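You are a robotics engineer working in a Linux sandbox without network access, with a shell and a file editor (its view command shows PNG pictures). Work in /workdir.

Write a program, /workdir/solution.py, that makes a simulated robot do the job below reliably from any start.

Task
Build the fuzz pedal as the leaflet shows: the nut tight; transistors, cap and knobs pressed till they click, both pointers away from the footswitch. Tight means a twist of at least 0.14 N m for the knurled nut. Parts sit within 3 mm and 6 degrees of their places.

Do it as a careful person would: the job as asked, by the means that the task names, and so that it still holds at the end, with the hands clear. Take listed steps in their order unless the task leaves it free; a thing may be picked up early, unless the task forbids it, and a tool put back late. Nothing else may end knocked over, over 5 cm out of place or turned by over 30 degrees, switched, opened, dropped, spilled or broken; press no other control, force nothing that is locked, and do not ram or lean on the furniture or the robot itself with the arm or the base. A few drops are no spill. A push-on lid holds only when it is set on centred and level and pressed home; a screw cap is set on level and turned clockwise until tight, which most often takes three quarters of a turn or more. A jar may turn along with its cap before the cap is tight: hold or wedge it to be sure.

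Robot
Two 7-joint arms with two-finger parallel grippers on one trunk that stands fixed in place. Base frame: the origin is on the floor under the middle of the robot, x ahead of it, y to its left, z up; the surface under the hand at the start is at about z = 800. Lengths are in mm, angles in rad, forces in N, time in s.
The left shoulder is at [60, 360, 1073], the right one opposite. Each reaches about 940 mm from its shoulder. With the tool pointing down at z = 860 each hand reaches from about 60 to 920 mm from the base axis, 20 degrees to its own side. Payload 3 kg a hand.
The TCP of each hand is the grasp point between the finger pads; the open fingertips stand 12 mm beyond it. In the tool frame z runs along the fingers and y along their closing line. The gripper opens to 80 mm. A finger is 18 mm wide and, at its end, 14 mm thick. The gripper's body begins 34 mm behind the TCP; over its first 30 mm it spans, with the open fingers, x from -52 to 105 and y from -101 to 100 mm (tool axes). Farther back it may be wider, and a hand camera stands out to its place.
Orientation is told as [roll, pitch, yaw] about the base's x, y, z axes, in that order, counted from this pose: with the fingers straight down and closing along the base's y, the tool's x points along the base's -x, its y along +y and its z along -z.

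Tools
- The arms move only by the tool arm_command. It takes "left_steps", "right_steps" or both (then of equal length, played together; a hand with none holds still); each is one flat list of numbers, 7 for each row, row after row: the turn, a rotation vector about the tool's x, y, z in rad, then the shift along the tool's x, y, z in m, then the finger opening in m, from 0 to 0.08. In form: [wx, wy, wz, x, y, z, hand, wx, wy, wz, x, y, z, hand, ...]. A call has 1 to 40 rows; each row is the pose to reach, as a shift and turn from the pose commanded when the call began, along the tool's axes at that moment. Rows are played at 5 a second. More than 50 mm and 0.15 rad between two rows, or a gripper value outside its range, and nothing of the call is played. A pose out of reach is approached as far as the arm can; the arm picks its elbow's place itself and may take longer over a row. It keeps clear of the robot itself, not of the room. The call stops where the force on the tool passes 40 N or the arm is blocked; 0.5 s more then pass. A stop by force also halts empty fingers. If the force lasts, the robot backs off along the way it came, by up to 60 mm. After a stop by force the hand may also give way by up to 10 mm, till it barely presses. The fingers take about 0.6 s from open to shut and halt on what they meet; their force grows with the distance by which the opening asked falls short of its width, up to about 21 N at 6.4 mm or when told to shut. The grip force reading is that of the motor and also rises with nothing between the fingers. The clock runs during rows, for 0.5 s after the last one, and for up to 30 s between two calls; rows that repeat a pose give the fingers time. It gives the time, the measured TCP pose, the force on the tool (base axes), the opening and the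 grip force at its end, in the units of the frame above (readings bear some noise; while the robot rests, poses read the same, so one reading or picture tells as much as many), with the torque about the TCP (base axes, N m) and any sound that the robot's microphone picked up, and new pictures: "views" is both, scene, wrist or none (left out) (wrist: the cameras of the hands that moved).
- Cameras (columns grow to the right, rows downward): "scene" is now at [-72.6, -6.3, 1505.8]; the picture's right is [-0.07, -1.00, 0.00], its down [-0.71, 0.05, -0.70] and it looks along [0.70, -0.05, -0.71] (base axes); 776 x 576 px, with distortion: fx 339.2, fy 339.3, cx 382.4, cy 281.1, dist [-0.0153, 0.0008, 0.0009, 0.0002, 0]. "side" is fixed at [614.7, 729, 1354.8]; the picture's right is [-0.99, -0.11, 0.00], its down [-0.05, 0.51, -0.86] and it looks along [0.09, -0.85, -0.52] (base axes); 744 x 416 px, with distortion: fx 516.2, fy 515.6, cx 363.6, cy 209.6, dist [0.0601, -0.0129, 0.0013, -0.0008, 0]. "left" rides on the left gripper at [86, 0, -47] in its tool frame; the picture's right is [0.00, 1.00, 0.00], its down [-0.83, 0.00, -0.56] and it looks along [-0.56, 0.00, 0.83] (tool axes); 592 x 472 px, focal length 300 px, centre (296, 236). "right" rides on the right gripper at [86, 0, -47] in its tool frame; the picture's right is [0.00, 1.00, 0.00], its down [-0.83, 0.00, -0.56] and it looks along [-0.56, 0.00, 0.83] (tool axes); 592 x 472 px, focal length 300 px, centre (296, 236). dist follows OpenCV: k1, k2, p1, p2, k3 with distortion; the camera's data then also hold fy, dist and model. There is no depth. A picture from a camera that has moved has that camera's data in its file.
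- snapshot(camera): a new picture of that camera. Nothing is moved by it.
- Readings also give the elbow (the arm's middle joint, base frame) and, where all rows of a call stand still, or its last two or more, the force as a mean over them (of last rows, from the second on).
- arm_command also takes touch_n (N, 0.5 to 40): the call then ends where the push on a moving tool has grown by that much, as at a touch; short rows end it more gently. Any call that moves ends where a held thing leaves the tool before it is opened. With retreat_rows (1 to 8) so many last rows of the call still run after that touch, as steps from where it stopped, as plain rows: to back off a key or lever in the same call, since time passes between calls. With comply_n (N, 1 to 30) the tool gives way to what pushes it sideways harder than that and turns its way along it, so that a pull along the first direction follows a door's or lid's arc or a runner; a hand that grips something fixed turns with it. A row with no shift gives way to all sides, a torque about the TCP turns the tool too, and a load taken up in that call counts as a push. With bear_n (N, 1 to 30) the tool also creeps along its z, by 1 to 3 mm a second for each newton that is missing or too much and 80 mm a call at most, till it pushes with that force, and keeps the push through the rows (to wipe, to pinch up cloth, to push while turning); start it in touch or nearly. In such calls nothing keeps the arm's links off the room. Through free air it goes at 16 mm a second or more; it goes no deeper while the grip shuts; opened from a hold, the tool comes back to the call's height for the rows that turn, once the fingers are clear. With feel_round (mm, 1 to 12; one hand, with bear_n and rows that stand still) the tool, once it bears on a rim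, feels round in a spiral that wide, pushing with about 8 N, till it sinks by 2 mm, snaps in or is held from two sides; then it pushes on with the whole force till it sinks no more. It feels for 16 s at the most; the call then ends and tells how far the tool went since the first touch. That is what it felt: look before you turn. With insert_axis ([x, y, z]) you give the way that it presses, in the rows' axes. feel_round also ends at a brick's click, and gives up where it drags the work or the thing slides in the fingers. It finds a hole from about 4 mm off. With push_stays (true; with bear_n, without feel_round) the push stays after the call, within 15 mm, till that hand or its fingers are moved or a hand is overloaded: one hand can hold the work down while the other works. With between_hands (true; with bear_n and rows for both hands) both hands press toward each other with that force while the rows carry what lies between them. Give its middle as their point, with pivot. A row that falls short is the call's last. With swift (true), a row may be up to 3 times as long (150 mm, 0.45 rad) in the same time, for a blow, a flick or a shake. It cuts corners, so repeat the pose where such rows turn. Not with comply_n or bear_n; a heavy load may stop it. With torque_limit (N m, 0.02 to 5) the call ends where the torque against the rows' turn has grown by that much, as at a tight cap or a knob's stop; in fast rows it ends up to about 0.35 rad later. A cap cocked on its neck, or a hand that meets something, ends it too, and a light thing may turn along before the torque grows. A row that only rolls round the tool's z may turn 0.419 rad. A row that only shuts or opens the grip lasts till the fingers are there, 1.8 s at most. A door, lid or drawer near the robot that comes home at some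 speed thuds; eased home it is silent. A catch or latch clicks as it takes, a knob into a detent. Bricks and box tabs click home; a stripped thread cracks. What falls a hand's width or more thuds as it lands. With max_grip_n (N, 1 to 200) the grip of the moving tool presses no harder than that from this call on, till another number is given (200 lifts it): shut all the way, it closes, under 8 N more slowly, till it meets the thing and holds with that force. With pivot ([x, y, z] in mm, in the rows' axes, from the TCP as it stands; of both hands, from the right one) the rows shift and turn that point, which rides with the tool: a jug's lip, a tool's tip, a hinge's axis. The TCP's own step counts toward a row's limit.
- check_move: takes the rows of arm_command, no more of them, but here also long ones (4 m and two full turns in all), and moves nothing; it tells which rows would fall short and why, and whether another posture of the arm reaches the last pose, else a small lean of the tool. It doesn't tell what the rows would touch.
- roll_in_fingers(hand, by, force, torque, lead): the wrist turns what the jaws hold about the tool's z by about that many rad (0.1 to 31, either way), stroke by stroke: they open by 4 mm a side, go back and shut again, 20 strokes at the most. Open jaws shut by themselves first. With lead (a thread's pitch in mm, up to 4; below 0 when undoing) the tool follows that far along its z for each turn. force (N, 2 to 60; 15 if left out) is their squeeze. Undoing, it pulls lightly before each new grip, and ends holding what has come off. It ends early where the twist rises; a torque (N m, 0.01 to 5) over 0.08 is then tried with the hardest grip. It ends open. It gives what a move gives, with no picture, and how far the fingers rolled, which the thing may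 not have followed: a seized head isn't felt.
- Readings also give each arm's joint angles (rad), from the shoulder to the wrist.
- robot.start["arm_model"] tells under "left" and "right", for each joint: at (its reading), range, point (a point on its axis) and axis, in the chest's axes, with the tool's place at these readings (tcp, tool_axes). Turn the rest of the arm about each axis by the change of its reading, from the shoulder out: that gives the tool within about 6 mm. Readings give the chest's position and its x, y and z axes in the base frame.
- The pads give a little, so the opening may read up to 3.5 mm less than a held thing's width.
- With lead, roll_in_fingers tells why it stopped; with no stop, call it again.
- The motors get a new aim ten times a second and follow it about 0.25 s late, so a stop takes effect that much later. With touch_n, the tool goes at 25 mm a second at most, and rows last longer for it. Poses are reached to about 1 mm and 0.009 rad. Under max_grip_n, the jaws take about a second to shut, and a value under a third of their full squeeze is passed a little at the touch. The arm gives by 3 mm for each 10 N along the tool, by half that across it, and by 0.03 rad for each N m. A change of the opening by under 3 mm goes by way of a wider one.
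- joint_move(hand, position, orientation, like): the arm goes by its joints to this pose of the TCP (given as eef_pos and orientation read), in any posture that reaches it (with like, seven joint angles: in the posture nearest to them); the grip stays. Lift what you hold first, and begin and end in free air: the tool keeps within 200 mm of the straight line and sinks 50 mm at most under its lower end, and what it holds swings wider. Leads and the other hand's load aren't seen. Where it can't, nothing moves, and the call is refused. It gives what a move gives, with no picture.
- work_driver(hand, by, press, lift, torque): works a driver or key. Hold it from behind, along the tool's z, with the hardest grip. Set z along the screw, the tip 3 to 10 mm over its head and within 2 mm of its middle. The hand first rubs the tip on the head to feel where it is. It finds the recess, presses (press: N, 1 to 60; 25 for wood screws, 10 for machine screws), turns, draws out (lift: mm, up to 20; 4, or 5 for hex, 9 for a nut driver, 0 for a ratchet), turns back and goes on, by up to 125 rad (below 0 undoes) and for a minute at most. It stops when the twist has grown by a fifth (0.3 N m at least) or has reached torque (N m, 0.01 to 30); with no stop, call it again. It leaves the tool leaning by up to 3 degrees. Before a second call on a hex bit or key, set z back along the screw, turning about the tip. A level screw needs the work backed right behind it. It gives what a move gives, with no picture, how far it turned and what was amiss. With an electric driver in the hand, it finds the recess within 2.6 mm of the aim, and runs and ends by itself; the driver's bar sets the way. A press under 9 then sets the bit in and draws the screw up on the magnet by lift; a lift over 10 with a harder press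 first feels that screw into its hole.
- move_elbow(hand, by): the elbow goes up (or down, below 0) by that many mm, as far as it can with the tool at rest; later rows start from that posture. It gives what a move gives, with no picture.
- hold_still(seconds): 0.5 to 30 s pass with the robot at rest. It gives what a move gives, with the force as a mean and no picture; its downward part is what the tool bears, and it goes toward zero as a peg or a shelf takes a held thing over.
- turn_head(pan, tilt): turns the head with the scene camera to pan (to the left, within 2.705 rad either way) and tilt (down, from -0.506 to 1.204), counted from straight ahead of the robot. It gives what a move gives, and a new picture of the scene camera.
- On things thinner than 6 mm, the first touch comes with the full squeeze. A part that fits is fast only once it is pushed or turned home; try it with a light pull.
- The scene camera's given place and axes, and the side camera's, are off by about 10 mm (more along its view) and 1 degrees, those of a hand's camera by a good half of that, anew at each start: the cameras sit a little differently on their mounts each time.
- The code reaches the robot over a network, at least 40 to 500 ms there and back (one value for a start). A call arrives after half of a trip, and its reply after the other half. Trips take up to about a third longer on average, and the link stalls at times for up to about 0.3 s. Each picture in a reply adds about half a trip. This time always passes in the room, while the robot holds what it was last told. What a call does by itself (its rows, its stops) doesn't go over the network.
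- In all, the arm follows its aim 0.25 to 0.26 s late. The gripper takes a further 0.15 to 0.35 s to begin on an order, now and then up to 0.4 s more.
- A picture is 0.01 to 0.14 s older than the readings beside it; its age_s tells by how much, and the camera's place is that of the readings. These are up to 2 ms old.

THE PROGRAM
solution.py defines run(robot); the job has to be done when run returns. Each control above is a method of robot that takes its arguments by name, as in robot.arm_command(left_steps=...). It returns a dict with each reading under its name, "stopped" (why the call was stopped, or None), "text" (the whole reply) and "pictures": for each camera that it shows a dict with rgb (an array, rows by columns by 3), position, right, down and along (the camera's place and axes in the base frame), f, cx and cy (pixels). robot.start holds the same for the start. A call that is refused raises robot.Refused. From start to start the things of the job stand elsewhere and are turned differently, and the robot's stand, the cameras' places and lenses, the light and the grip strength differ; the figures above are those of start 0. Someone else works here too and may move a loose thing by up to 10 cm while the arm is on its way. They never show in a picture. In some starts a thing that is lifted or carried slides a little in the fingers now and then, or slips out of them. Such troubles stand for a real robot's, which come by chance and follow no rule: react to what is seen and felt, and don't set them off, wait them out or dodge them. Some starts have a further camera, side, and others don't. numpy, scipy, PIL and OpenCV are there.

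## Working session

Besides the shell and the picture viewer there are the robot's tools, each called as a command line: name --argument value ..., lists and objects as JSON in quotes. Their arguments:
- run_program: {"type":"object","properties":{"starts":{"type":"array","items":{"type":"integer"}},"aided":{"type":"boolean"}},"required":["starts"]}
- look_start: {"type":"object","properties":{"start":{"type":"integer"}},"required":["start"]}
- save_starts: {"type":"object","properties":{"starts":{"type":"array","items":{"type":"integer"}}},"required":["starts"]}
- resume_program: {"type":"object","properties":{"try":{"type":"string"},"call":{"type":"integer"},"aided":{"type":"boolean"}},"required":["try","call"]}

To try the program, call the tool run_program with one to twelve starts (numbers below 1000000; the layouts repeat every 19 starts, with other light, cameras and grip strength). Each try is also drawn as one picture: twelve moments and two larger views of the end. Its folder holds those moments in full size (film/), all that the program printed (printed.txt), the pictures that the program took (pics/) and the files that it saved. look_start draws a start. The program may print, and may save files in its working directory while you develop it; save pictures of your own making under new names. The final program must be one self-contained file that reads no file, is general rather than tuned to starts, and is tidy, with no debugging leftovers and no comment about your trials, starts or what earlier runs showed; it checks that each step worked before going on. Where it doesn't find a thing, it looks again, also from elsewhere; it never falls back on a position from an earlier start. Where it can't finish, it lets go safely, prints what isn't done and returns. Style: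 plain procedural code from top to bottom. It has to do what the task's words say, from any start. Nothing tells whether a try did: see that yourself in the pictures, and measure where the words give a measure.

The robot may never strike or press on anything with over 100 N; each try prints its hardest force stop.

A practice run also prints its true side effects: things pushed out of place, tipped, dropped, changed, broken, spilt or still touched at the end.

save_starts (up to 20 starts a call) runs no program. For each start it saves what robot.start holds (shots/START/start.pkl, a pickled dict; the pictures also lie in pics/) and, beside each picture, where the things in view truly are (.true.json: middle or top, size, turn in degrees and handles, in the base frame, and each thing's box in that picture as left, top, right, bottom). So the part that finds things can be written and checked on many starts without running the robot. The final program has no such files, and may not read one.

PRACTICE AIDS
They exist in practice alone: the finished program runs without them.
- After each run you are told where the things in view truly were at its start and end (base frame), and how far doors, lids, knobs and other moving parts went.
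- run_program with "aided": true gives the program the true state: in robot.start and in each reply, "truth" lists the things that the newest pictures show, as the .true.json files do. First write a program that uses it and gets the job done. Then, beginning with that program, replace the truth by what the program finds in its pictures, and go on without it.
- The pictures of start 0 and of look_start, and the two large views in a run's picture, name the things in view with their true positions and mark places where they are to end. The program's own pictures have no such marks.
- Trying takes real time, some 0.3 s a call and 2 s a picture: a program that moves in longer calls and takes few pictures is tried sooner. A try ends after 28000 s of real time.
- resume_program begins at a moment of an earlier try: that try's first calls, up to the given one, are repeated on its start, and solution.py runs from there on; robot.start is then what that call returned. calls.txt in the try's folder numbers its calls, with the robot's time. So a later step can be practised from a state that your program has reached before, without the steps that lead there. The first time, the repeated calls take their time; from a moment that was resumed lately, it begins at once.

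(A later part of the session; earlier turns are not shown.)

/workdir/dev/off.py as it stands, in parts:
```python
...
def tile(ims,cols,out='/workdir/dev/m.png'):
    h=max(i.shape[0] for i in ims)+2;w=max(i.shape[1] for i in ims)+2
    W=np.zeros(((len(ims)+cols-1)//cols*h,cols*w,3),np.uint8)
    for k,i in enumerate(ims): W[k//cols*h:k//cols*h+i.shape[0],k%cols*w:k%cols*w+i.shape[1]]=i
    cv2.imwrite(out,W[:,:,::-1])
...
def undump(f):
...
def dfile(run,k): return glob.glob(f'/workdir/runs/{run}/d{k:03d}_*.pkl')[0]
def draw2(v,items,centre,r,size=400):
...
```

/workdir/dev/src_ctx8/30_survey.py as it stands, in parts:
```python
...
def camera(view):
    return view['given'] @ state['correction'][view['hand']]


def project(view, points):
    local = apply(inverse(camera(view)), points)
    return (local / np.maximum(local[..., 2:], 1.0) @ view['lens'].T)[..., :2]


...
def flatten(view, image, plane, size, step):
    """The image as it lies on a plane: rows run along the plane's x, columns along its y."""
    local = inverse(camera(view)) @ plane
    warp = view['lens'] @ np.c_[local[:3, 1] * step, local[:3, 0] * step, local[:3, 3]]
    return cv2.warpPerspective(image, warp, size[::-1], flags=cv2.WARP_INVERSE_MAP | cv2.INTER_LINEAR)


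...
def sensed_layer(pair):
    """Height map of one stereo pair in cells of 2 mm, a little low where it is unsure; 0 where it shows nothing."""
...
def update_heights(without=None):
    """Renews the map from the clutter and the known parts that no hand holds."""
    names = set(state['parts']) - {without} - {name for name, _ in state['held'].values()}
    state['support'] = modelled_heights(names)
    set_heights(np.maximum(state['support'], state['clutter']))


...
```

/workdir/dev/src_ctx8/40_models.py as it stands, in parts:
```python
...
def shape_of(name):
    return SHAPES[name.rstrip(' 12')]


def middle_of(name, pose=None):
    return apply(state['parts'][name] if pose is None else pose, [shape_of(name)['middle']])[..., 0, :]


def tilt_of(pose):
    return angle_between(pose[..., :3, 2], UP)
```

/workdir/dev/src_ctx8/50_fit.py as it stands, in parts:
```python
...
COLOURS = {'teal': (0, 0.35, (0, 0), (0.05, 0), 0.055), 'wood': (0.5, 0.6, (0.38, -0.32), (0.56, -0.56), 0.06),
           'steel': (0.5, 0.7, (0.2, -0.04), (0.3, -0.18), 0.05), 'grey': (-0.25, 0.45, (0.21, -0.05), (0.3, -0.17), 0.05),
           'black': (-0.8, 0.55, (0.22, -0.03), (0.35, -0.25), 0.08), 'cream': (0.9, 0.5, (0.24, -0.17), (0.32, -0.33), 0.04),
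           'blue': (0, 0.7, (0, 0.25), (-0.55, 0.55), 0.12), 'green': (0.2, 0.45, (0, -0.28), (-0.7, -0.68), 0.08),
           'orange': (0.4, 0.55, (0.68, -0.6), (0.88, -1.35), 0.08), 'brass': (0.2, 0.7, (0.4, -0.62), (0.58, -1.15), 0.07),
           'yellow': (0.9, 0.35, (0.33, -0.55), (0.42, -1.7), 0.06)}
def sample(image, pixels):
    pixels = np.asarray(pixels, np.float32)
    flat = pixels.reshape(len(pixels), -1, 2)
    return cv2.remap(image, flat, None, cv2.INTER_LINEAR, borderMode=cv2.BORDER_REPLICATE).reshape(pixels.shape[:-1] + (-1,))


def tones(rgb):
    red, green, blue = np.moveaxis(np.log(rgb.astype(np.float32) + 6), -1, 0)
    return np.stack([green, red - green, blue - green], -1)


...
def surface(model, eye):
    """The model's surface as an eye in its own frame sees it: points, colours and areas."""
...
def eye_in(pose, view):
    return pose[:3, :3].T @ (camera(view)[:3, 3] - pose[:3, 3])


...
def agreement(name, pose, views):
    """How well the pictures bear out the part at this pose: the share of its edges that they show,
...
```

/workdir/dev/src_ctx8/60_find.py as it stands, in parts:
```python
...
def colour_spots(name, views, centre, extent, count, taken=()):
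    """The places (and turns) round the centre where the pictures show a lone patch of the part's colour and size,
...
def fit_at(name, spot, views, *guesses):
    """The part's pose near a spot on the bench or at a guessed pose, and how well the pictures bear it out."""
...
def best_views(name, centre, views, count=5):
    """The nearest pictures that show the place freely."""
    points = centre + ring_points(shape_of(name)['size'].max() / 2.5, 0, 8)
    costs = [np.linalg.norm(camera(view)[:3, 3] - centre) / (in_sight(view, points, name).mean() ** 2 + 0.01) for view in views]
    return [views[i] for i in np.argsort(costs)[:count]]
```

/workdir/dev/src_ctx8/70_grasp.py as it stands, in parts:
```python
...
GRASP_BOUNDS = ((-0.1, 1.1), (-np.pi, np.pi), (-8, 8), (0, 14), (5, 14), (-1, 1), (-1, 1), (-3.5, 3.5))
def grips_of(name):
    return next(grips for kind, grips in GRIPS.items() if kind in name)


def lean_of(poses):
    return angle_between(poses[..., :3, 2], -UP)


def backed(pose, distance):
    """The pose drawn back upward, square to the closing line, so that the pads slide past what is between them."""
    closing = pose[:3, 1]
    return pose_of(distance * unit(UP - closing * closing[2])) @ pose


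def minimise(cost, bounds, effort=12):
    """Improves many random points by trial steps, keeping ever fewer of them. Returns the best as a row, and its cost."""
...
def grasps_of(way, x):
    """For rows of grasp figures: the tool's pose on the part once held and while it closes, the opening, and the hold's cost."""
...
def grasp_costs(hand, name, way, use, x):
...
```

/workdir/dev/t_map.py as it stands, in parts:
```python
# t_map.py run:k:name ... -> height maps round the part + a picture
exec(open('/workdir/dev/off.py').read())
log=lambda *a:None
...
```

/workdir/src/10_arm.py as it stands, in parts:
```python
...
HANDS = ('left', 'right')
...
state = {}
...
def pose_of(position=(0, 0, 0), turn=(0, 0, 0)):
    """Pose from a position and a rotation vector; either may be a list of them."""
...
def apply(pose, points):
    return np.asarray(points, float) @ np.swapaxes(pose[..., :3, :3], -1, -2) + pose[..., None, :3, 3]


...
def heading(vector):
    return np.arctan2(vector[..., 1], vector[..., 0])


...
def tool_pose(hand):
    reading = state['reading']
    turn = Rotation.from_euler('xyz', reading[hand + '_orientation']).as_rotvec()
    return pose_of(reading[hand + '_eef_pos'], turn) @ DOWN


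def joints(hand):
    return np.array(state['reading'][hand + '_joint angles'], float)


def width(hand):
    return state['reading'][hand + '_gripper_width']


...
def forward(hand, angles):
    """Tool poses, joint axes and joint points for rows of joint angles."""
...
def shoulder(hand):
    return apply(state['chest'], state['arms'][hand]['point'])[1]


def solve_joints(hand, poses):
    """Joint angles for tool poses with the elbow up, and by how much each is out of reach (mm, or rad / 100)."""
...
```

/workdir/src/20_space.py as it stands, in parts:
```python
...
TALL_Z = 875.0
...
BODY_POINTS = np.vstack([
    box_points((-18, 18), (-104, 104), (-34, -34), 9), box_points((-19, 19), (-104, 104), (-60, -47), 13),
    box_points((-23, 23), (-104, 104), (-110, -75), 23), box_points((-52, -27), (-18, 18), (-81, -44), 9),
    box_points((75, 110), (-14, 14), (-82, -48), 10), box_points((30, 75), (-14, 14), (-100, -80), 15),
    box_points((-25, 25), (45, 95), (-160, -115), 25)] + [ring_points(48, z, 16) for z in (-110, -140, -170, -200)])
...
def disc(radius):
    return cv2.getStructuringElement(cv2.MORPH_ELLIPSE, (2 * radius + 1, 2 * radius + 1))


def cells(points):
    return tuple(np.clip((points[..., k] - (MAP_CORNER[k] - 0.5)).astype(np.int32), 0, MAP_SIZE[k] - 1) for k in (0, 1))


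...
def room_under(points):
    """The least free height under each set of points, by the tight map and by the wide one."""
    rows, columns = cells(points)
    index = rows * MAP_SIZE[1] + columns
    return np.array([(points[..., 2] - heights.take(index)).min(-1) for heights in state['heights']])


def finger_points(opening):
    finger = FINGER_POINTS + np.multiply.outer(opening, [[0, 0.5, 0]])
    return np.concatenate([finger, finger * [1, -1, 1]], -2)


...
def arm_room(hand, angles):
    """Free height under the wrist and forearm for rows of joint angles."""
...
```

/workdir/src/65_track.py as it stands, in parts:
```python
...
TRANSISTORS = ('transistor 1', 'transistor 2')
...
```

View /workdir/dev/m.png

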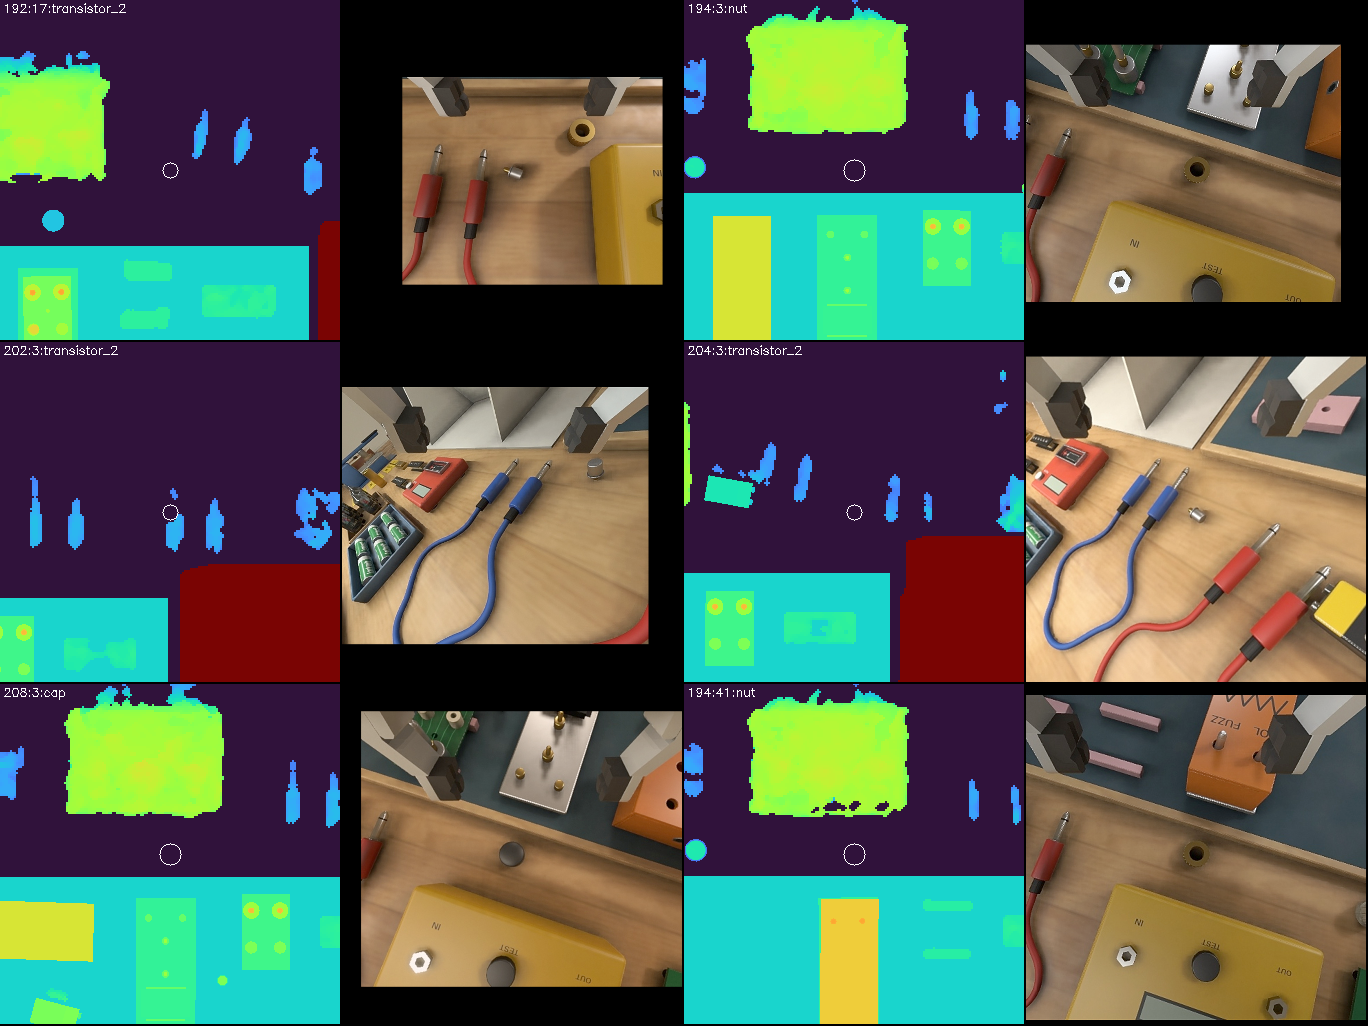

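```bash
cd /workdir; cat > dev/t_why.py <<'E'
# t_why.py run:k:name : best grasp and which limits it breaks
exec(open('/workdir/dev/off.py').read())
log=lambda *a:None
np.set_printoptions(precision=2,suppress=True,linewidth=200)
for a in sys.argv[1:]:
    run,k,name=a.split(':'); name=name.replace('_',' ')
    d=undump(dfile(run,int(k))); update_heights(without=name); P=state['parts'][name]; print(a,middle_of(name).round(),np.degrees(tilt_of(P)).round(),np.degrees(heading(P[:3,2])).round())
    for way in grips_of(name):
      for use in way['uses'][-1:]:
        for hand in HANDS:
            if np.linalg.norm(middle_of(name)-shoulder(hand))>990: continue
            x,c=minimise(lambda x: grasp_costs(hand,name,way,use,x),GRASP_BOUNDS,20)
            g,cl,op,hc=grasps_of(way,x); pk=P@cl; ang,bey=solve_joints(hand,pk)
            f=np.minimum(*(room_under(apply(pk,finger_points(o))) for o in (way['span'],op)))[0]; b=room_under(apply(pk,BODY_POINTS))[0]
            print(' ',way['span'],use,hand[0],'cost %.1f hold %.1f lean %.0f beyond %.1f fing %.1f body %.1f arm %.1f'%(c,hc[0],np.degrees(lean_of(pk))[0],bey[0],f[0],b[0],arm_room(hand,ang)[0]),'close',pk[0,:3,1],'cam',pk[0,:3,0],'q',ang[0])
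E
OMP_NUM_THREADS=1 python3 dev/t_why.py 036_start192:17:transistor_2 036_start194:3:nut 036_start204:3:transistor_2 036_start208:3:cap; W=200 dev/L 036_start192 | grep -A6 '427 plan' | cut -c1-170; grep 'spot transistor' runs/036_start202/log.txt | head -12 | cut -c1-100
```

```text
036_start192:17:transistor_2 [ 941. -172.  805.] 95.0 75.0
  9.2 rest r cost 78.6 hold 4.8 lean 40 beyond 15.1 fing -1.2 body 2.0 arm 26.6 close [ 0.82 -0.56  0.11] cam [0.38 0.68 0.63] q [0.17 1.49 0.   0.47 0.64 0.72 1.91]
  4.2 pass r cost 75.4 hold 3.5 lean 32 beyond 11.4 fing -5.9 body 2.1 arm 28.4 close [ 0.82 -0.56  0.12] cam [0.43 0.74 0.52] q [0.15 1.47 0.   0.47 0.45 0.78 2.04]
  16 rest r cost 7.8 hold 1.3 lean 45 beyond -0.0 fing 1.0 body 4.5 arm 3.6 close [-0.27 -0.96 -0.04] cam [ 0.68 -0.22  0.7 ] q [ 0.23  1.44  0.    0.6  -0.74  0.49 -2.07]
036_start194:3:nut [888.  -6. 804.] 1.0 125.0
  21.5 rest l cost 64.4 hold 1.7 lean 37 beyond 4.0 fing -0.3 body 1.9 arm 11.5 close [-0.49 -0.87  0.08] cam [ 0.72 -0.35  0.6 ] q [ 0.41  1.51  0.    0.47  0.26  0.54 -3.4 ]
  21.5 rest r cost 8.5 hold 1.4 lean 38 beyond -0.3 fing 3.0 body 2.5 arm 0.0 close [ 0.48 -0.88 -0.02] cam [0.7  0.36 0.62] q [ 0.4   1.44  0.    0.61  0.18  0.44 -3.37]
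  9.6 rest l cost 569.8 hold 4.3 lean 61 beyond 297.2 fing -28.6 body -79.8 arm -19.4 close [-0.26  0.41  0.87] cam [-0.84 -0.54  0.  ] q [ 0.54  1.41  0.    0.47 -0.51  2.21  1.01]
  9.6 rest r cost 569.8 hold 4.3 lean 61 beyond 158.7 fing -28.5 body -76.1 arm -142.3 close [-0.26  0.41  0.87] cam [-0.85 -0.53 -0.  ] q [ 0.2   1.46  0.    0.47  0.97  1.69 -0.49]
036_start204:3:transistor_2 [ 876. -174.  805.] 95.0 85.0
  9.2 rest r cost 64.9 hold 3.0 lean 21 beyond -0.2 fing -4.8 body 2.0 arm 37.5 close [0.95 0.24 0.19] cam [-0.18  0.94 -0.3 ] q [ 0.3   1.34  0.    0.61 -0.38  1.05  1.81]
  4.2 pass r cost 214.6 hold 2.5 lean 14 beyond 0.0 fing 0.5 body 19.5 arm -157.5 close [0.97 0.17 0.16] cam [-0.14  0.98 -0.17] q [ 0.25  1.34  0.    0.6  -0.21  1.07  1.75]
  16 rest r cost 80.2 hold 4.1 lean 21 beyond 12.6 fing -5.1 body 13.1 arm 41.9 close [-0.18  0.93 -0.32] cam [-0.96 -0.23 -0.14] q [ 0.3   1.41  0.    0.47 -0.37  1.17  0.21]
036_start208:3:cap [888.  -4. 806.] 0.0 -135.0
  22 rest l cost 61.2 hold 1.5 lean 38 beyond -0.1 fing 0.9 body -0.1 arm 6.9 close [-0.44 -0.9   0.03] cam [ 0.71 -0.33  0.62] q [ 0.41  1.45  0.    0.6   0.13  0.43 -3.28]
  22 rest r cost 60.1 hold 1.9 lean 39 beyond 0.1 fing 2.8 body 2.1 arm -1.0 close [ 0.46 -0.88 -0.07] cam [0.71 0.33 0.63] q [ 0.4   1.45  0.    0.59  0.24  0.44 -3.39]
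  12.7 rest l cost 570.0 hold 4.2 lean 62 beyond 227.3 fing -56.9 body -108.9 arm -1.7 close [-0.37 -0.29  0.88] cam [ 0.61 -0.79 -0.01] q [ 0.23  1.44  0.    0.47  0.82  1.95 -3.8 ]
  12.7 rest r cost 570.0 hold 4.2 lean 62 beyond 180.1 fing -53.7 body -104.5 arm -101.0 close [-0.29  0.37  0.88] cam [-0.79 -0.62 -0.  ] q [ 0.2   1.46  0.    0.47  0.94  1.78 -0.54]
427 plan transistor 2 ('right', 'rest', 8.8, 16, 27, 43)
440 over transistor 2 [ 0.52 0.7 28.7 ] 0.81
446 down stopped in row 4 (TOUCH 6.22
447 STEP fit_part transistor 2 1
461 locate transistor 2 [ 941.2 -171.7 805.4] tilt 95 yaw 164.0 [ 0.55 0.63 107.87] off [-0.1 0. 0. ] TRUE [942.0, -171.0, 805.0] y-20.0 t94
475 assembly 0.73 [ 0.1 0.2 -0.1] [764.7 -50.1 812. ] 0.1 TRUE [765.0, -50.0, 846.0] y-90.0 t0
475 inspect board [-0.4 0.3 0. ] [-0.2 0.3 1.2] [ 0.75 0.78 1759.27] True TRUE [797.0, -50.0, 846.0] y-89.0 t0
119    spot transistor 1 [876. 300. 806.] 25 [  0.5    0.76 157.08]
119    spot transistor 1 [ 902. -310.  807.] 82 [ 0.63  0.31 70.38]
119    spot transistor 1 [879. 241. 812.] 42 [  0.42   0.87 168.94]
119    spot transistor 1 [ 903. -352.  805.] 95 [ 0.49  0.3  16.57]
119    spot transistor 1 [ 861. -309.  805.] 77 [ 0.55  0.31 37.44]
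119    spot transistor 1 [ 861. -349.  805.] 76 [ 0.57  0.32 48.43]
119    spot transistor 1 [ 623. -331.  808.] 22 [  0.46   0.89 185.93]
119    spot transistor 1 [ 903. -216.  805.] 95 [ 0.53  0.27 21.3 ]
119    spot transistor 1 [ 903. -175.  805.] 95 [0.54 0.21 8.4 ]
119    spot transistor 1 [930. 105. 810.] 79 [ 0.54  0.33 42.26]
119    spot transistor 1 [ 583. -179.  808.] 22 [  0.   0. -inf]
119    spot transistor 1 [846.  34. 808.] 0 [  0.76   0.51 183.4 ]
```

```bash
cd /workdir; ls runs/036_start192/film runs/036_start192/pics | head -24 | tr '\n' ' '; grep -n . runs/036_start192/calls.txt | awk -F: '$1>212 && $1<232' | cut -c1-220; grep -n 'over transistor 2\|down' runs/036_start192/log.txt | head
```

```text
runs/036_start192/film: 00_0s.png 01_23s.png 02_58s.png 03_91s.png 04_142s.png 05_220s.png 06_274s.png 07_352s.png 08_440s.png 09_555s.png 10_693s.png 11_837s.png  runs/036_start192/pics: 000_left.json 000_left.png 000_right.json 000_right.png 000_scene.json 000_scene.png 000_side.json 000_side.png 006_left.json 213:213 419.5 s arm_command
214:214 425.9 s arm_command
215:215 426.0 s snapshot
216:216 427.0 s arm_command
217:217 427.1 s snapshot
218:218 439.7 s arm_command
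219:219 440.7 s arm_command
220:220 440.8 s snapshot
221:221 442.3 s arm_command
222:222 443.5 s arm_command
223:223 444.7 s arm_command
224:224 446.1 s arm_command
225:225 447.4 s arm_command
226:226 448.9 s arm_command
227:227 450.5 s arm_command
228:228 451.4 s arm_command
229:229 451.5 s snapshot
230:230 452.6 s arm_command
231:231 452.7 s snapshot
30:246   down None 1.21
43:319   down None 0.58
57:379   down None 1.09
70:440   over transistor 2 [ 0.52  0.7  28.7 ] 0.81
72:446   down stopped in row 4 (TOUCH 6.22
81:484   over transistor 2 [ 0.54  0.7  30.11] 0.92
83:489   down stopped in row 2 (TOUCH 6.36
92:528   over transistor 2 [ 0.5   0.72 28.23] 0.34
94:532   down stopped in row 2 (TOUCH 6.34
103:569   over transistor 2 [ 0.53  0.75 32.66] 0.31
```

```bash
cd /workdir; python3 -c "
import cv2
a=cv2.imread('runs/036_start192/film/08_440s.png'); print(a.shape); cv2.imwrite('dev/m.png',a)"; cat > /tmp/t.py <<'E'
exec(open('/workdir/dev/off.py').read())
np.set_printoptions(precision=2,suppress=True,linewidth=200)
for k in (18,21,24):
    d=undump(dfile('036_start192',k)); T=tool_pose('right'); print(T[:3],joints('right'),solve_joints('right',T[None]))
    _,ax,pt=forward('right',joints('right')[None]); print(pt[0,3:].round())
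E
python3 /tmp/t.py
```

```text
(400, 640, 3)
[[   0.7    -0.24    0.68  937.5 ]
 [  -0.22   -0.97   -0.12 -173.6 ]
 [   0.68   -0.07   -0.73  851.1 ]] [ 0.18  1.31  0.07  0.76 -0.75  0.45 -2.11] (array([[ 0.21,  1.3 ,  0.  ,  0.77, -0.66,  0.43, -2.14]]), array([-5.15]))
[[ 380. -295. 1076.]
 [ 748. -212.  966.]
 [ 748. -212.  966.]
 [ 870. -162.  925.]]
[[   0.7    -0.23    0.68  937.9 ]
 [  -0.2    -0.97   -0.13 -173.1 ]
 [   0.69   -0.04   -0.72  849.7 ]] [ 0.19  1.32  0.05  0.75 -0.75  0.46 -2.13] (array([[ 0.22,  1.31,  0.  ,  0.76, -0.68,  0.45, -2.15]]), array([-5.9]))
[[ 380. -293. 1073.]
 [ 748. -209.  964.]
 [ 748. -209.  964.]
 [ 870. -160.  922.]]
[[   0.67   -0.29    0.69  937.5 ]
 [  -0.24   -0.96   -0.17 -174.1 ]
 [   0.71   -0.05   -0.71  848.9 ]] [ 0.22  1.32  0.    0.74 -0.78  0.47 -2.01] (array([[ 0.22,  1.31,  0.  ,  0.75, -0.78,  0.46, -2.01]]), array([-5.72]))
[[ 379. -289. 1073.]
 [ 747. -207.  965.]
 [ 747. -207.  965.]
 [ 869. -158.  920.]]
```

View /workdir/dev/m.png

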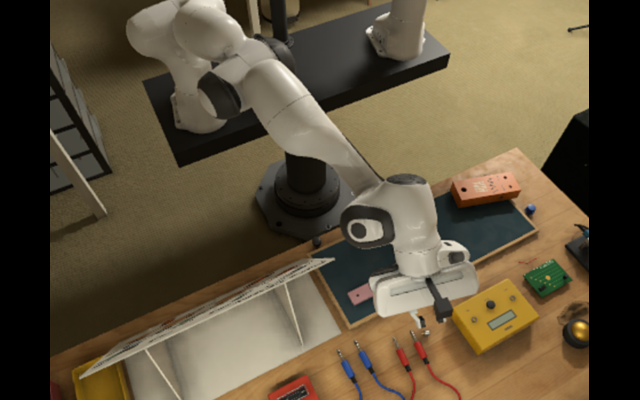

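```bash
cd /workdir; cat > /tmp/t.py <<'E'
exec(open('/workdir/dev/off.py').read())
np.set_printoptions(precision=2,suppress=True,linewidth=200)
ims=[]
d=undump(dfile('036_start192',18)); T=tool_pose('right'); w=width('right'); print(w)
d=undump(dfile('036_start192',17)); c=middle_of('transistor 2'); step=0.25
plane=pose_of((c[0]-45,c[1]-55,807))
for v in d['views'][::2]:
    im=flatten(v,v['rgb'],plane,(360,440),step)
    pts=apply(backed(T,-32),finger_points(w)); pts=pts[pts[:,2]<812]
    for p in pts: cv2.circle(im,(int((p[1]-plane[1,3])/step),int((p[0]-plane[0,3])/step)),2,(0,255,0) if p[2]<807 else (0,0,255),-1)
    ims.append(np.ascontiguousarray(im[::-1,::-1]))
for run in ('036_start204','036_start202','036_start192','036_start208'):
    d=undump(dfile(run,1)); pairs=d['pairs']; m=middle_of('mat')
    ranked = np.sort([sensed_layer(pair) for pair in pairs], 0)
    broad = cv2.morphologyEx(ranked[-1], cv2.MORPH_OPEN, disc(5))
    heights = cv2.medianBlur(np.maximum(ranked[-2], np.where(broad > TALL_Z, broad, 0)), 3)
    i,j=[k//2 for k in cells(m)]; Hh=cv2.resize(heights[i-70:i+110,j-320:j-100][::-1,::-1],None,fx=2,fy=2,interpolation=0)
    im=cv2.applyColorMap(np.uint8(np.clip((Hh-800)*.9+12,0,255)*(Hh>0)),cv2.COLORMAP_TURBO)[:,:,::-1].copy(); ims.append(im)
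tile(ims,3)
E
OMP_NUM_THREADS=1 python3 /tmp/t.py
```

```text
26.7
```

View /workdir/dev/m.png

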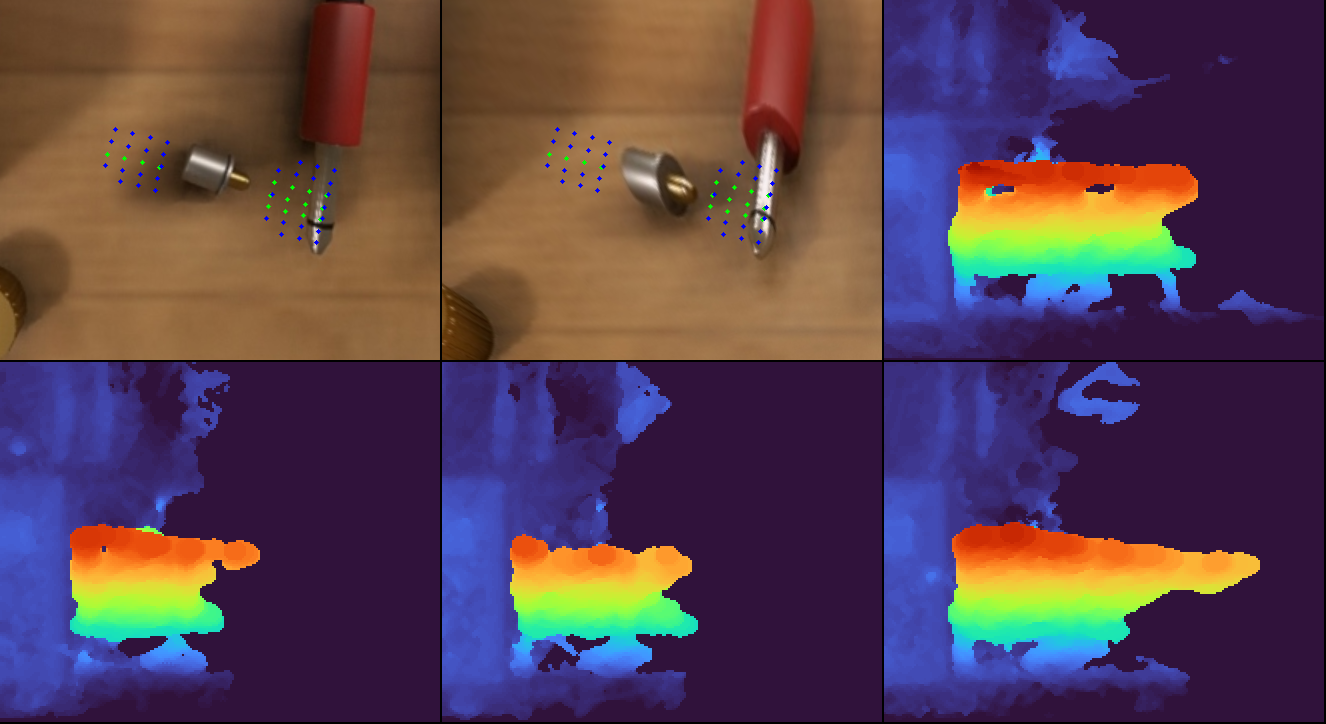

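```bash
cd /workdir; for r in runs/036*; do echo -n "${r:14}: "; grep 'locate transistor' $r/log.txt | sed 's/np.float64//g; s/  */ /g; s/\[ /[/g' | awk '{for(i=1;i<=NF;i++){if($i=="tilt")t=$(i+1); if($i=="yaw"){a=$(i+2);b=$(i+3)}}; printf "t%s %s,%s  ",t,substr(a,2),b}' | cut -c1-150; echo; done; cat > /tmp/t.py <<'E'
exec(open('/workdir/dev/off.py').read())
np.set_printoptions(precision=2,suppress=True,linewidth=200)
d=undump(dfile('036_start202',1)); views=d['views']
for n in TRANSISTORS: state['parts'].pop(n)
update_heights(); c=np.array([847,-268,808.]); print(state['clutter'][cells(c)])
others=[o for o in state['parts'] if o!='mat']
sp=colour_spots('transistor 1',views,apply(state['parts']['mat'],[(50,0,0)])[0],(220,420),30,others); print([tuple(s[:2,3].round().astype(int).tolist()) for s in sp])
ims=[draw2(v,[],c,30,200) for v in best_views('transistor 1',c,views,6)]
print([round(np.linalg.norm(camera(v)[:3,3]-c)) for v in best_views('transistor 1',c,views,6)])
pose,m=fit_at('transistor 1',pose_of(c),best_views('transistor 1',c,views)); print(m)
d=undump(dfile('036_start202',3)); ims+=[draw2(v,[('transistor 2',d['pose'])],middle_of('transistor 2',d['pose']),30,200) for v in d['views']]
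tile(ims,6)
E
OMP_NUM_THREADS=1 python3 /tmp/t.py
```

```text
190: t0 0.76,0.84  t0 0.7,0.65  

192: t0 0.68,0.89  t95 0.61,0.64  t95 0.55,0.63  t95 0.57,0.63  t95 0.57,0.61  t95 0.59,0.64  t95 0.54,0.63  t95 0.58,0.65  t95 0.57,0.64  t95 0.55,0.6  t9

193: t0 0.57,0.81  t1 0.64,0.5  

194: t0 0.82,0.86  t0 0.7,0.55  t34 0.49,0.71  t35 0.68,0.83  

196: t0 0.73,0.85  t0 0.71,0.58  

198: t0 0.83,0.93  t0 0.75,0.58  

200: t0 0.77,0.81  t0 0.68,0.56  

202: t83 0.58,0.3  t0 0.62,0.53  t53 0.55,0.37  t50 0.52,0.38  t95 0.58,0.36  t95 0.57,0.37  t95 0.47,0.41  

204: t95 0.72,0.52  t0 0.75,0.54  t95 0.74,0.52  t95 0.74,0.51  t95 0.74,0.51  t95 0.75,0.58  t95 0.72,0.52  t95 0.73,0.51  t95 0.74,0.54  t95 0.74,0.51  t

205: t0 0.74,0.86  t0 0.72,0.83  

206: t0 0.76,0.81  t0 0.7,0.52  

208: t0 0.74,0.87  t0 0.75,0.85  

0.0
[(877, 297), (877, 242), (859, -309), (859, -349), (625, -330), (850, 33), (905, -310), (586, -180), (907, -348), (931, 108), (848, -274), (968, -403), (856, -214), (905, -175), (905, -213), (857, -175), (985, 147), (937, -457), (877, 257), (911, -7), (592, -154), (967, -420), (904, 299), (871, -469), (974, -435), (682, 369), (923, 240), (913, 347), (893, -463), (679, -82)]
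[248, 253, 266, 268, 347, 367]
(np.float64(0.7738129653344514), np.float64(0.4655354674506145), np.float64(166.19208881448765))
```

View /workdir/dev/m.png

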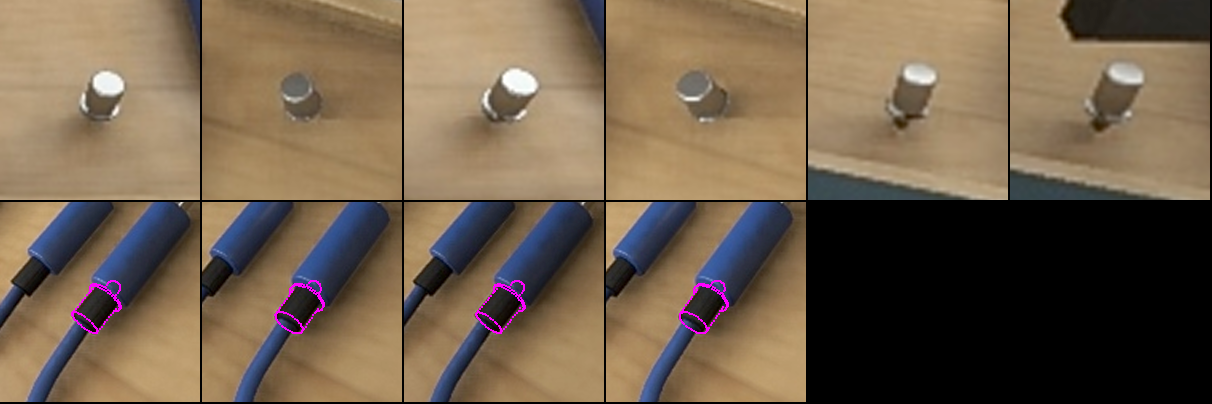

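```bash
cd /workdir; cat > /tmp/t.py <<'E'
exec(open('/workdir/dev/off.py').read())
np.set_printoptions(precision=2,suppress=True,linewidth=200)
opts=[COLOURS['steel'],(0.6,0.5,(0.2,-0.04),(0.3,-0.18),0.05),(0.6,0.45,(0.2,-0.04),(0.35,-0.25),0.05),(0.55,0.5,(0.2,-0.04),(0.38,-0.3),0.05)]
for run in sorted(glob.glob('runs/036*')):
  for f in sorted(glob.glob(run+'/d*locate_trans*'))[:3]:
    d=undump(f); name,pose=d['name'],d['pose']; T=[]
    for v in d['views']:
        p,c,a=surface(shape_of(name),eye_in(pose,v)); T.append(tones(sample(v['rgb'],project(v,apply(pose,p[c=='steel']))))-state['tint'][v['hand']])
    T=np.vstack(T); out=[]
    for o in opts: COLOURS['steel']=o; out.append(agreement(name,pose,d['views'])[1])
    print(run[-3:],f[-7:-4],int(np.degrees(tilt_of(pose))),np.percentile(T[:,0],[10,50,90]),np.percentile(T[:,1],[10,50,90]),np.percentile(T[:,2],[10,50,90]),np.array(out))
E
OMP_NUM_THREADS=1 python3 /tmp/t.py
```

```text
190 or1 0 [-0.22  0.15  0.72] [0.18 0.24 0.34] [-0.25 -0.12 -0.05] [0.84 0.8  0.82 0.85]
190 or2 0 [-0.11  0.22  0.72] [0.24 0.34 0.44] [-0.35 -0.2  -0.1 ] [0.63 0.61 0.67 0.73]
192 or1 0 [-0.36 -0.07  1.11] [0.15 0.19 0.26] [-0.17 -0.11 -0.07] [0.85 0.77 0.74 0.79]
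192 or2 95 [0.14 0.65 1.31] [0.21 0.32 0.46] [-0.41 -0.18 -0.07] [0.63 0.62 0.65 0.68]
192 or2 95 [0.08 0.67 1.29] [0.21 0.32 0.46] [-0.43 -0.18 -0.07] [0.63 0.62 0.65 0.68]
193 or1 0 [-0.34 -0.02  1.07] [0.12 0.19 0.23] [-0.11 -0.07 -0.03] [0.82 0.76 0.73 0.77]
193 or2 1 [-0.24  0.26  0.97] [0.23 0.37 0.45] [-0.47 -0.27 -0.11] [0.49 0.49 0.55 0.61]
194 or1 0 [-0.17  0.33  1.36] [0.19 0.23 0.35] [-0.24 -0.12 -0.07] [0.84 0.81 0.81 0.84]
194 or2 0 [-0.06  0.11  0.87] [0.24 0.37 0.45] [-0.36 -0.25 -0.11] [0.52 0.51 0.57 0.64]
194 or1 34 [-0.12  0.27  0.91] [0.09 0.22 0.33] [-0.28 -0.15 -0.08] [0.7  0.68 0.7  0.71]
196 or1 0 [-0.16  0.2   1.02] [0.13 0.19 0.22] [-0.13 -0.07 -0.02] [0.84 0.8  0.78 0.8 ]
196 or2 0 [0.06 0.35 1.13] [0.21 0.35 0.46] [-0.4  -0.22 -0.08] [0.57 0.56 0.6  0.65]
198 or1 0 [-0.28  0.09  0.64] [0.19 0.23 0.28] [-0.15 -0.11 -0.06] [0.92 0.89 0.87 0.9 ]
198 or2 0 [-0.11  0.07  0.81] [0.22 0.34 0.45] [-0.38 -0.23 -0.11] [0.55 0.53 0.59 0.65]
200 or1 0 [-0.29  0.08  1.17] [0.14 0.2  0.26] [-0.14 -0.1  -0.05] [0.81 0.74 0.71 0.75]
200 or2 0 [0.04 0.23 0.8 ] [0.23 0.38 0.45] [-0.41 -0.27 -0.12] [0.54 0.53 0.58 0.64]
202 or2 83 [-1.5  -0.69  0.16] [0.09 0.35 0.59] [-0.47 -0.18  0.3 ] [0.26 0.13 0.11 0.17]
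202 or1 0 [0.08 0.3  0.84] [0.24 0.36 0.44] [-0.38 -0.25 -0.09] [0.52 0.51 0.58 0.65]
202 or2 53 [-1.58 -0.76 -0.37] [0.06 0.28 0.51] [-0.39 -0.13  0.37] [0.28 0.15 0.11 0.19]
204 or2 95 [0.03 0.4  1.01] [0.22 0.38 0.49] [-0.51 -0.29 -0.09] [0.5  0.5  0.53 0.57]
204 or1 0 [-0.04  0.13  0.86] [0.22 0.36 0.47] [-0.42 -0.26 -0.08] [0.5  0.49 0.55 0.61]
204 or2 95 [0.06 0.41 0.98] [0.23 0.37 0.49] [-0.5  -0.27 -0.1 ] [0.49 0.49 0.53 0.56]
205 or1 0 [-0.25  0.12  1.08] [0.13 0.21 0.25] [-0.14 -0.1  -0.03] [0.83 0.78 0.76 0.79]
205 or2 0 [-0.36  0.08  0.95] [0.14 0.21 0.27] [-0.16 -0.1  -0.04] [0.81 0.74 0.72 0.77]
206 or1 0 [-0.73 -0.35  0.73] [0.19 0.23 0.33] [-0.24 -0.15 -0.09] [0.79 0.66 0.62 0.69]
206 or2 0 [0.07 0.48 0.9 ] [0.24 0.36 0.45] [-0.41 -0.26 -0.13] [0.48 0.48 0.55 0.61]
208 or1 0 [-0.26  0.13  1.15] [0.12 0.18 0.23] [-0.13 -0.08 -0.04] [0.84 0.79 0.77 0.8 ]
208 or2 0 [-0.24  0.23  1.02] [0.17 0.23 0.32] [-0.22 -0.11 -0.05] [0.82 0.78 0.78 0.81]
```

```bash
cd /workdir; W=230 dev/L 036_start202 | tail -16 | head -14; grep -h 'grip [lr].* 4.2 ' runs/*/log.txt | head -5; grep -c elbow runs/036*/log.txt | cut -c15- | tr '\n' ' '; W=120 dev/L 036_start190 | grep elbow | head -5; tail -22 runs/036_start202/calls.txt | tr '\n' ';' | sed 's/arm_command/a/g'
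```

```text
502 NO PLAN transistor 2 False
502 plan transistor 2 None
502 STEP fit_part transistor 2 4
536 locate transistor 2 [ 901.9 -311.4 805.4] tilt 95 yaw 106.6 [ 0.47 0.41 34.61] off [ 0.7 -0.2 -0. ] TRUE [847.0, -268.0, 808.0] y-2.0 t0
545 travel right None 150.6 [ 811. -232. 974.] [ 872. -280. 1022.] [-0.29 1.21 1.26 0.86 -1.57 1.55 -3.65] [ 0.22 0.72 0. 1.29 -0.27 1.05 1.28]
552 elbow right [-23. 72. 49.] [-6. 22. 5.] 0.4 2.1 [-0.33 1.18 1.28] [0. 0.88 0.33]
556 travel right None 114.9 [ 854. -201. 974.] [ 866. -246. 1010.] [-0.36 1.22 1.31 0.98 -1.5 1.45 -3.64] [ 0.25 0.99 0. 0.82 -0.25 1.25 1.26]
563 elbow right [-29. 84. 63.] [-7. 30. 5.] 1.0 2.1 [-0.34 1.24 1.37] [-0.01 0.88 0.38]
566 travel right None 93.7 [ 811. -232. 974.] [ 843. -236. 999.] [-0.46 1.3 1.48 1.11 -1.57 1.52 -3.64] [ 0.22 0.72 0. 1.29 -0.27 1.05 1.28]
572 elbow right [-38. 110. 88.] [-8. 35. 6.] 0.3 2.2 [-0.44 1.27 1.46] [-0.04 0.8 0.38]
575 travel right None 96.7 [ 854. -201. 974.] [ 847. -231. 1003.] [-0.41 1.31 1.48 1.04 -1.55 1.54 -3.65] [ 0.25 0.99 0. 0.82 -0.25 1.25 1.26]
578 elbow right [-38. 104. 85.] [-38. 104. 85.] 0.1 1.0 [-0.41 1.29 1.48] [-0.41 1.29 1.48]
580 travel right None 655.0 [ 340. -440. 1150.] [ 838. -237. 1016.] [-0.46 1.28 1.49 1.11 -1.54 1.55 -3.64] [-0.28 -0.87 -0. 2.61 0. 1.4 -0.28]
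585 travel left None 147.7 [ 677. -181. 1098.] [ 705. -55. 1160.] [ 0.42 0.62 0.26 1.03 -0.19 1.29 0.11] [ 0.73 0.88 0. 0.73 -0.03 1.28 0.1 ]
344   grip right 4.2 3.8 4.6
503   grip left 4.2 3.1 21.6
645   grip right 4.2 3.9 4.2
883   grip left 4.2 4.1 6.1
190/log.txt:27 192/log.txt:4 193/log.txt:29 194/log.txt:18 196/log.txt:43 198/log.txt:18 200/log.txt:23 202/log.txt:15 204/log.txt:21 205/log.txt:27 206/log.txt:23 208/log.txt:28 69 elbow right [-24. 62. 9.] [-18. 47. 5.] 0.5 1.6 [-0.26 0.43 0.67] [-0.13 0.39 0.53]
124 elbow left [-20. -88. 21.] [-10. -48. 6.] 0.5 1.8 [-0.39 0.68 0.74] [-0.15 0.58 0.43]
139 elbow left [-26. -72. 12.] [-16. -47. 5.] 0.8 1.6 [-0.35 0.44 0.75] [-0.16 0.38 0.54]
176 elbow left [-35. -56. 10.] [-22. -36. 4.] 0.8 1.5 [0.1 0.6 0.55] [0.24 0.56 0.36]
226 elbow left [ 9. -201. 47.] [ 13. -63. 4.] 0.5 1.9 [ 0.49 -1.05 -0.53] [-0.03 -0.89 -0.19]
277 563.2 s move_elbow;278 566.1 s a;279 566.9 s a;280 568.0 s a;281 568.9 s a;282 570.3 s a;283 572.5 s move_elbow;284 574.2 s a;285 575.0 s a;286 576.5 s a;287 577.3 s a;288 578.3 s move_elbow;289 579.1 s a;290 580.0 s a;291 584.1 s a;292 585.0 s a;293 585.8 s a;294 586.8 s a;295 591.2 s a;296 592.3 s a;297 600.9 s a;298 602.6 s move_elbow;
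```

```bash
cd /workdir; for r in 190 193 196 200 205 206; do echo == $r; W=200 dev/L 036_start$r 'elbow\|grip\|over\|down\|STEP\|heard' | sed -n '/locate cream/,$p' | awk '/locate/{print $1,$2,$3,"tilt",$9,"yaw",$11,$(NF-1),$NF} /plan/{print} /in hand/{split($0,a,/[][]/); print "  hand",a[2],"|",a[4],"|",a[6],$(NF-1),$NF} /lowered|peck/{split($0,a,/[][]/); printf "  %s[%s]%s", $2,a[2],$(NF-1)} /assembly/{print "\n  asm",$(NF-6),$(NF-1)} /inspect/{split($0,a,/[][]/); print "  insp",a[4],$(NF-6),$(NF-1),$NF}' | cut -c1-200; done
```

```text
== 190
1353 locate cream tilt 0 yaw 39.9 y-48.0 t0
1353 plan cream knob ('left', 'seat', 0.6, 19.8, 34, 1)
  hand  0.2 -0.03 0.17 |  0. -0.5 -8.1 | 0.54 0.29 0.29 0.51 0.43 y-86.0 t0
  lowered[-0.12 -0. -0.89]y-94.0
  asm -0.3 y-91.0
  insp -1.7 -1.4 -2.7 True y-94.0 t0
1447 locate blue tilt 0 yaw -8.2 y-98.0 t0
1447 plan blue knob ('left', 'seat', 0.8, 19.8, 34, 2)
  hand -0.14 -0.43 0.17 |  0. 0.3 -0.5 | 0.71 0.35 0.33 0.57 0.41 y-92.0 t0
  lowered[-0.28 -0.3 0.11]y-92.0
  asm -0.8 y-91.0
  insp -1.2 -0.5 -1.2 True y-92.0 t0
== 193
1699 locate cream tilt 0 yaw 163.1 y72.0 t0
1699 plan cream knob ('left', 'seat', 0.5, 19.8, 32, 8)
  hand -0.02 0. 0.08 |  0. -0.1 -10.5 | 0.66 0.66 0.25 0.51 0.45 y-90.0 t1
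  lowered[ 0.42 -0.08 -0.02]y-100.0
  asm -0.8 y-91.0
  insp  0.3 0.5 -11.5 False y-101.0 t0

  asm -0.9 y-91.0
  insp  0.7 0.7 -11.6 False y-101.0 t0
1780 locate blue tilt 0 yaw 30.3 y-60.0 t0
1780 plan blue knob ('left', 'seat', 0.3, 19.8, 33, 2)
1834 locate blue tilt 0 yaw 30.2 y-61.0 t0

  asm -0.9 y-91.0
1852 plan blue knob ('left', 'seat', 0.3, 19.8, 34, 2)
  hand -0.04 -0.05 -0.07 | -0. 0.8 -2.5 | 0.65 0.33 0.34 0.31 0.5  y-91.0 t0
  lowered[-0.04 0.45 0.1 ]y-94.0
  asm -0.9 y-91.0
  insp -0.5 -1.2 -2.5 True y-94.0 t0
== 196
1358 locate cream tilt 95 yaw -160.7 y-100.0 t95
1358 plan cream knob ('left', 'rest', 6.4, 19.8, 33, 4)
1415 locate cream tilt 1 yaw -40.1 y-130.0 t0

  asm 1.2 y-89.0
1443 plan cream knob ('right', 'seat', 0.3, 19.8, 34, 1)
  hand  0.22 -0.05 -0.32 | -0.1 -1.4 -0.  | 0.64 0.35 0.31 0.52 0.43 y-90.0 t2
  lowered[ 0.31 -0.44 -0.52]y-90.0
  asm 1.1 y-89.0
  insp  0. 0.3 -0.6 True y-90.0 t0
1512 locate blue tilt 31 yaw -51.7 y-135.0 t35
1512 plan blue knob ('right', 'rest', 5.4, 19.8, 34, 9)
1577 locate blue tilt 0 yaw 141.2 y52.0 t0

  asm 1.2 y-89.0
1603 plan blue knob ('right', 'seat', 0.4, 19.8, 34, 0)
  hand  0.17 -0.16 -0.17 |  0. -0.8 -6.1 | 0.67 0.24 0.33 0.7 0.5  y-89.0 t0
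  lowered[ 0.47 -0.61 -0.59]y-94.0
  asm 1.1 y-89.0
  insp  0.6 -1.3 -5.  False y-94.0 t0

  asm 1.2 y-89.0
  insp  0.2 -1.3 -4.9 True y-94.0 t0
== 200
1091 locate cream tilt 44 yaw -27.1 y45.0 t45
1091 plan cream knob ('left', 'rest', 6.1, 19.8, 34, 14)
1155 locate cream tilt 145 yaw -96.4 y-104.0 t0
1190 locate cream tilt 0 yaw -14.8 y-104.0 t0

  asm -3.0 y-93.0
1211 plan cream knob ('right', 'seat', 0.3, 19.8, 34, 2)
  hand  0.1 -0.15 0.29 |  0. -1.2 -4.2 | 0.67 0.28 0.33 0.55 0.55 y-91.0 t0
  lowered[-0.53 0.38 -0.58]y-95.0
  asm -2.6 y-92.0
  insp -0.6 0. -4.2 True y-95.0 t0
1274 locate blue tilt 0 yaw 142.9 y53.0 t0
1274 plan blue knob ('left', 'seat', 1.2, 19.8, 32, 15)
  hand  0.26 0.22 -0.01 |  0.1 1.5 -1.1 | 0.81 0.76 0.39 0.77 0.58 y-90.0 t0
  lowered[-1.56 1.23 9.08]y-91.0  peck[-1.11 0.46 -1.04]y-91.0
  asm -2.3 y-92.0
  insp -1.2 -0.6 0.1 True y-91.0 t0
== 205
1076 locate cream tilt 0 yaw 88.8 y-1.0 t0
1076 plan cream knob ('left', 'seat', 0.3, 19.8, 34, 0)
  hand  0.23 0.04 -0.1  |  0.1 -0.6 -1.3 | 0.69 0.67 0.3 0.62 0.51 y-85.0 t1
  lowered[-0.21 0.8 -0.29]y-86.0
  asm 3.3 y-87.0
  insp -0.4 -1.4 0.4 True y-86.0 t1
1134 locate blue tilt 95 yaw 173.2 y99.0 t95
1134 plan blue knob ('right', 'rest', 8.3, 19.8, 28, 19)
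1192 locate blue tilt 94 yaw 162.0 y25.0 t95

  asm 3.2 y-87.0
1219 plan blue knob ('right', 'rest', 6.0, 19.8, 34, 11)
1282 locate blue tilt 0 yaw -99.2 y171.0 t0

  asm 3.4 y-87.0
1306 plan blue knob ('left', 'seat', 0.4, 19.8, 34, 2)
  hand 0.1 0.04 0.18 | -0.1 -0.9 1.8 | 0.69 0.69 0.34 0.59 0.55 y-85.0 t0
  lowered[-0.52 0.34 -0.35]y-84.0
  asm 3.5 y-87.0
  insp -0.4 -1.8 1.9 True y-84.0 t1
== 206
1208 locate cream tilt 0 yaw 127.0 y37.0 t0
1208 plan cream knob ('right', 'seat', 0.5, 19.8, 34, 6)
  hand -0.08 0.04 0.3  | -0. 1.3 -7.7 | 0.63 0.66 0.4 0.56 0.57 y-87.0 t1
  lowered[ 0.21 -0.31 -0.66]y-94.0
  asm 1.1 y-89.0
  insp -1.9 -0.1 -8.7 False y-94.0 t2

  asm 1.5 y-89.0
  insp -2. 0.2 -8.2 False y-94.0 t2
1310 locate blue tilt 0 yaw -149.5 y120.0 t0
1310 plan blue knob ('left', 'seat', 1.1, 19.8, 34, 8)
  hand 0.24 0.02 0.05 |  0.1 -0.6 -1.8 | 0.75 0.37 0.38 0.66 0.55 y-87.0 t1
  lowered[ 0.21 -0.28 0.43]y-89.0
  asm 1.6 y-89.0
  insp -4.1 0.2 -4.8 False y-89.0 t2

  asm 1.2 y-89.0
  insp -3.5 0.6 -4.3 False y-89.0 t2
```

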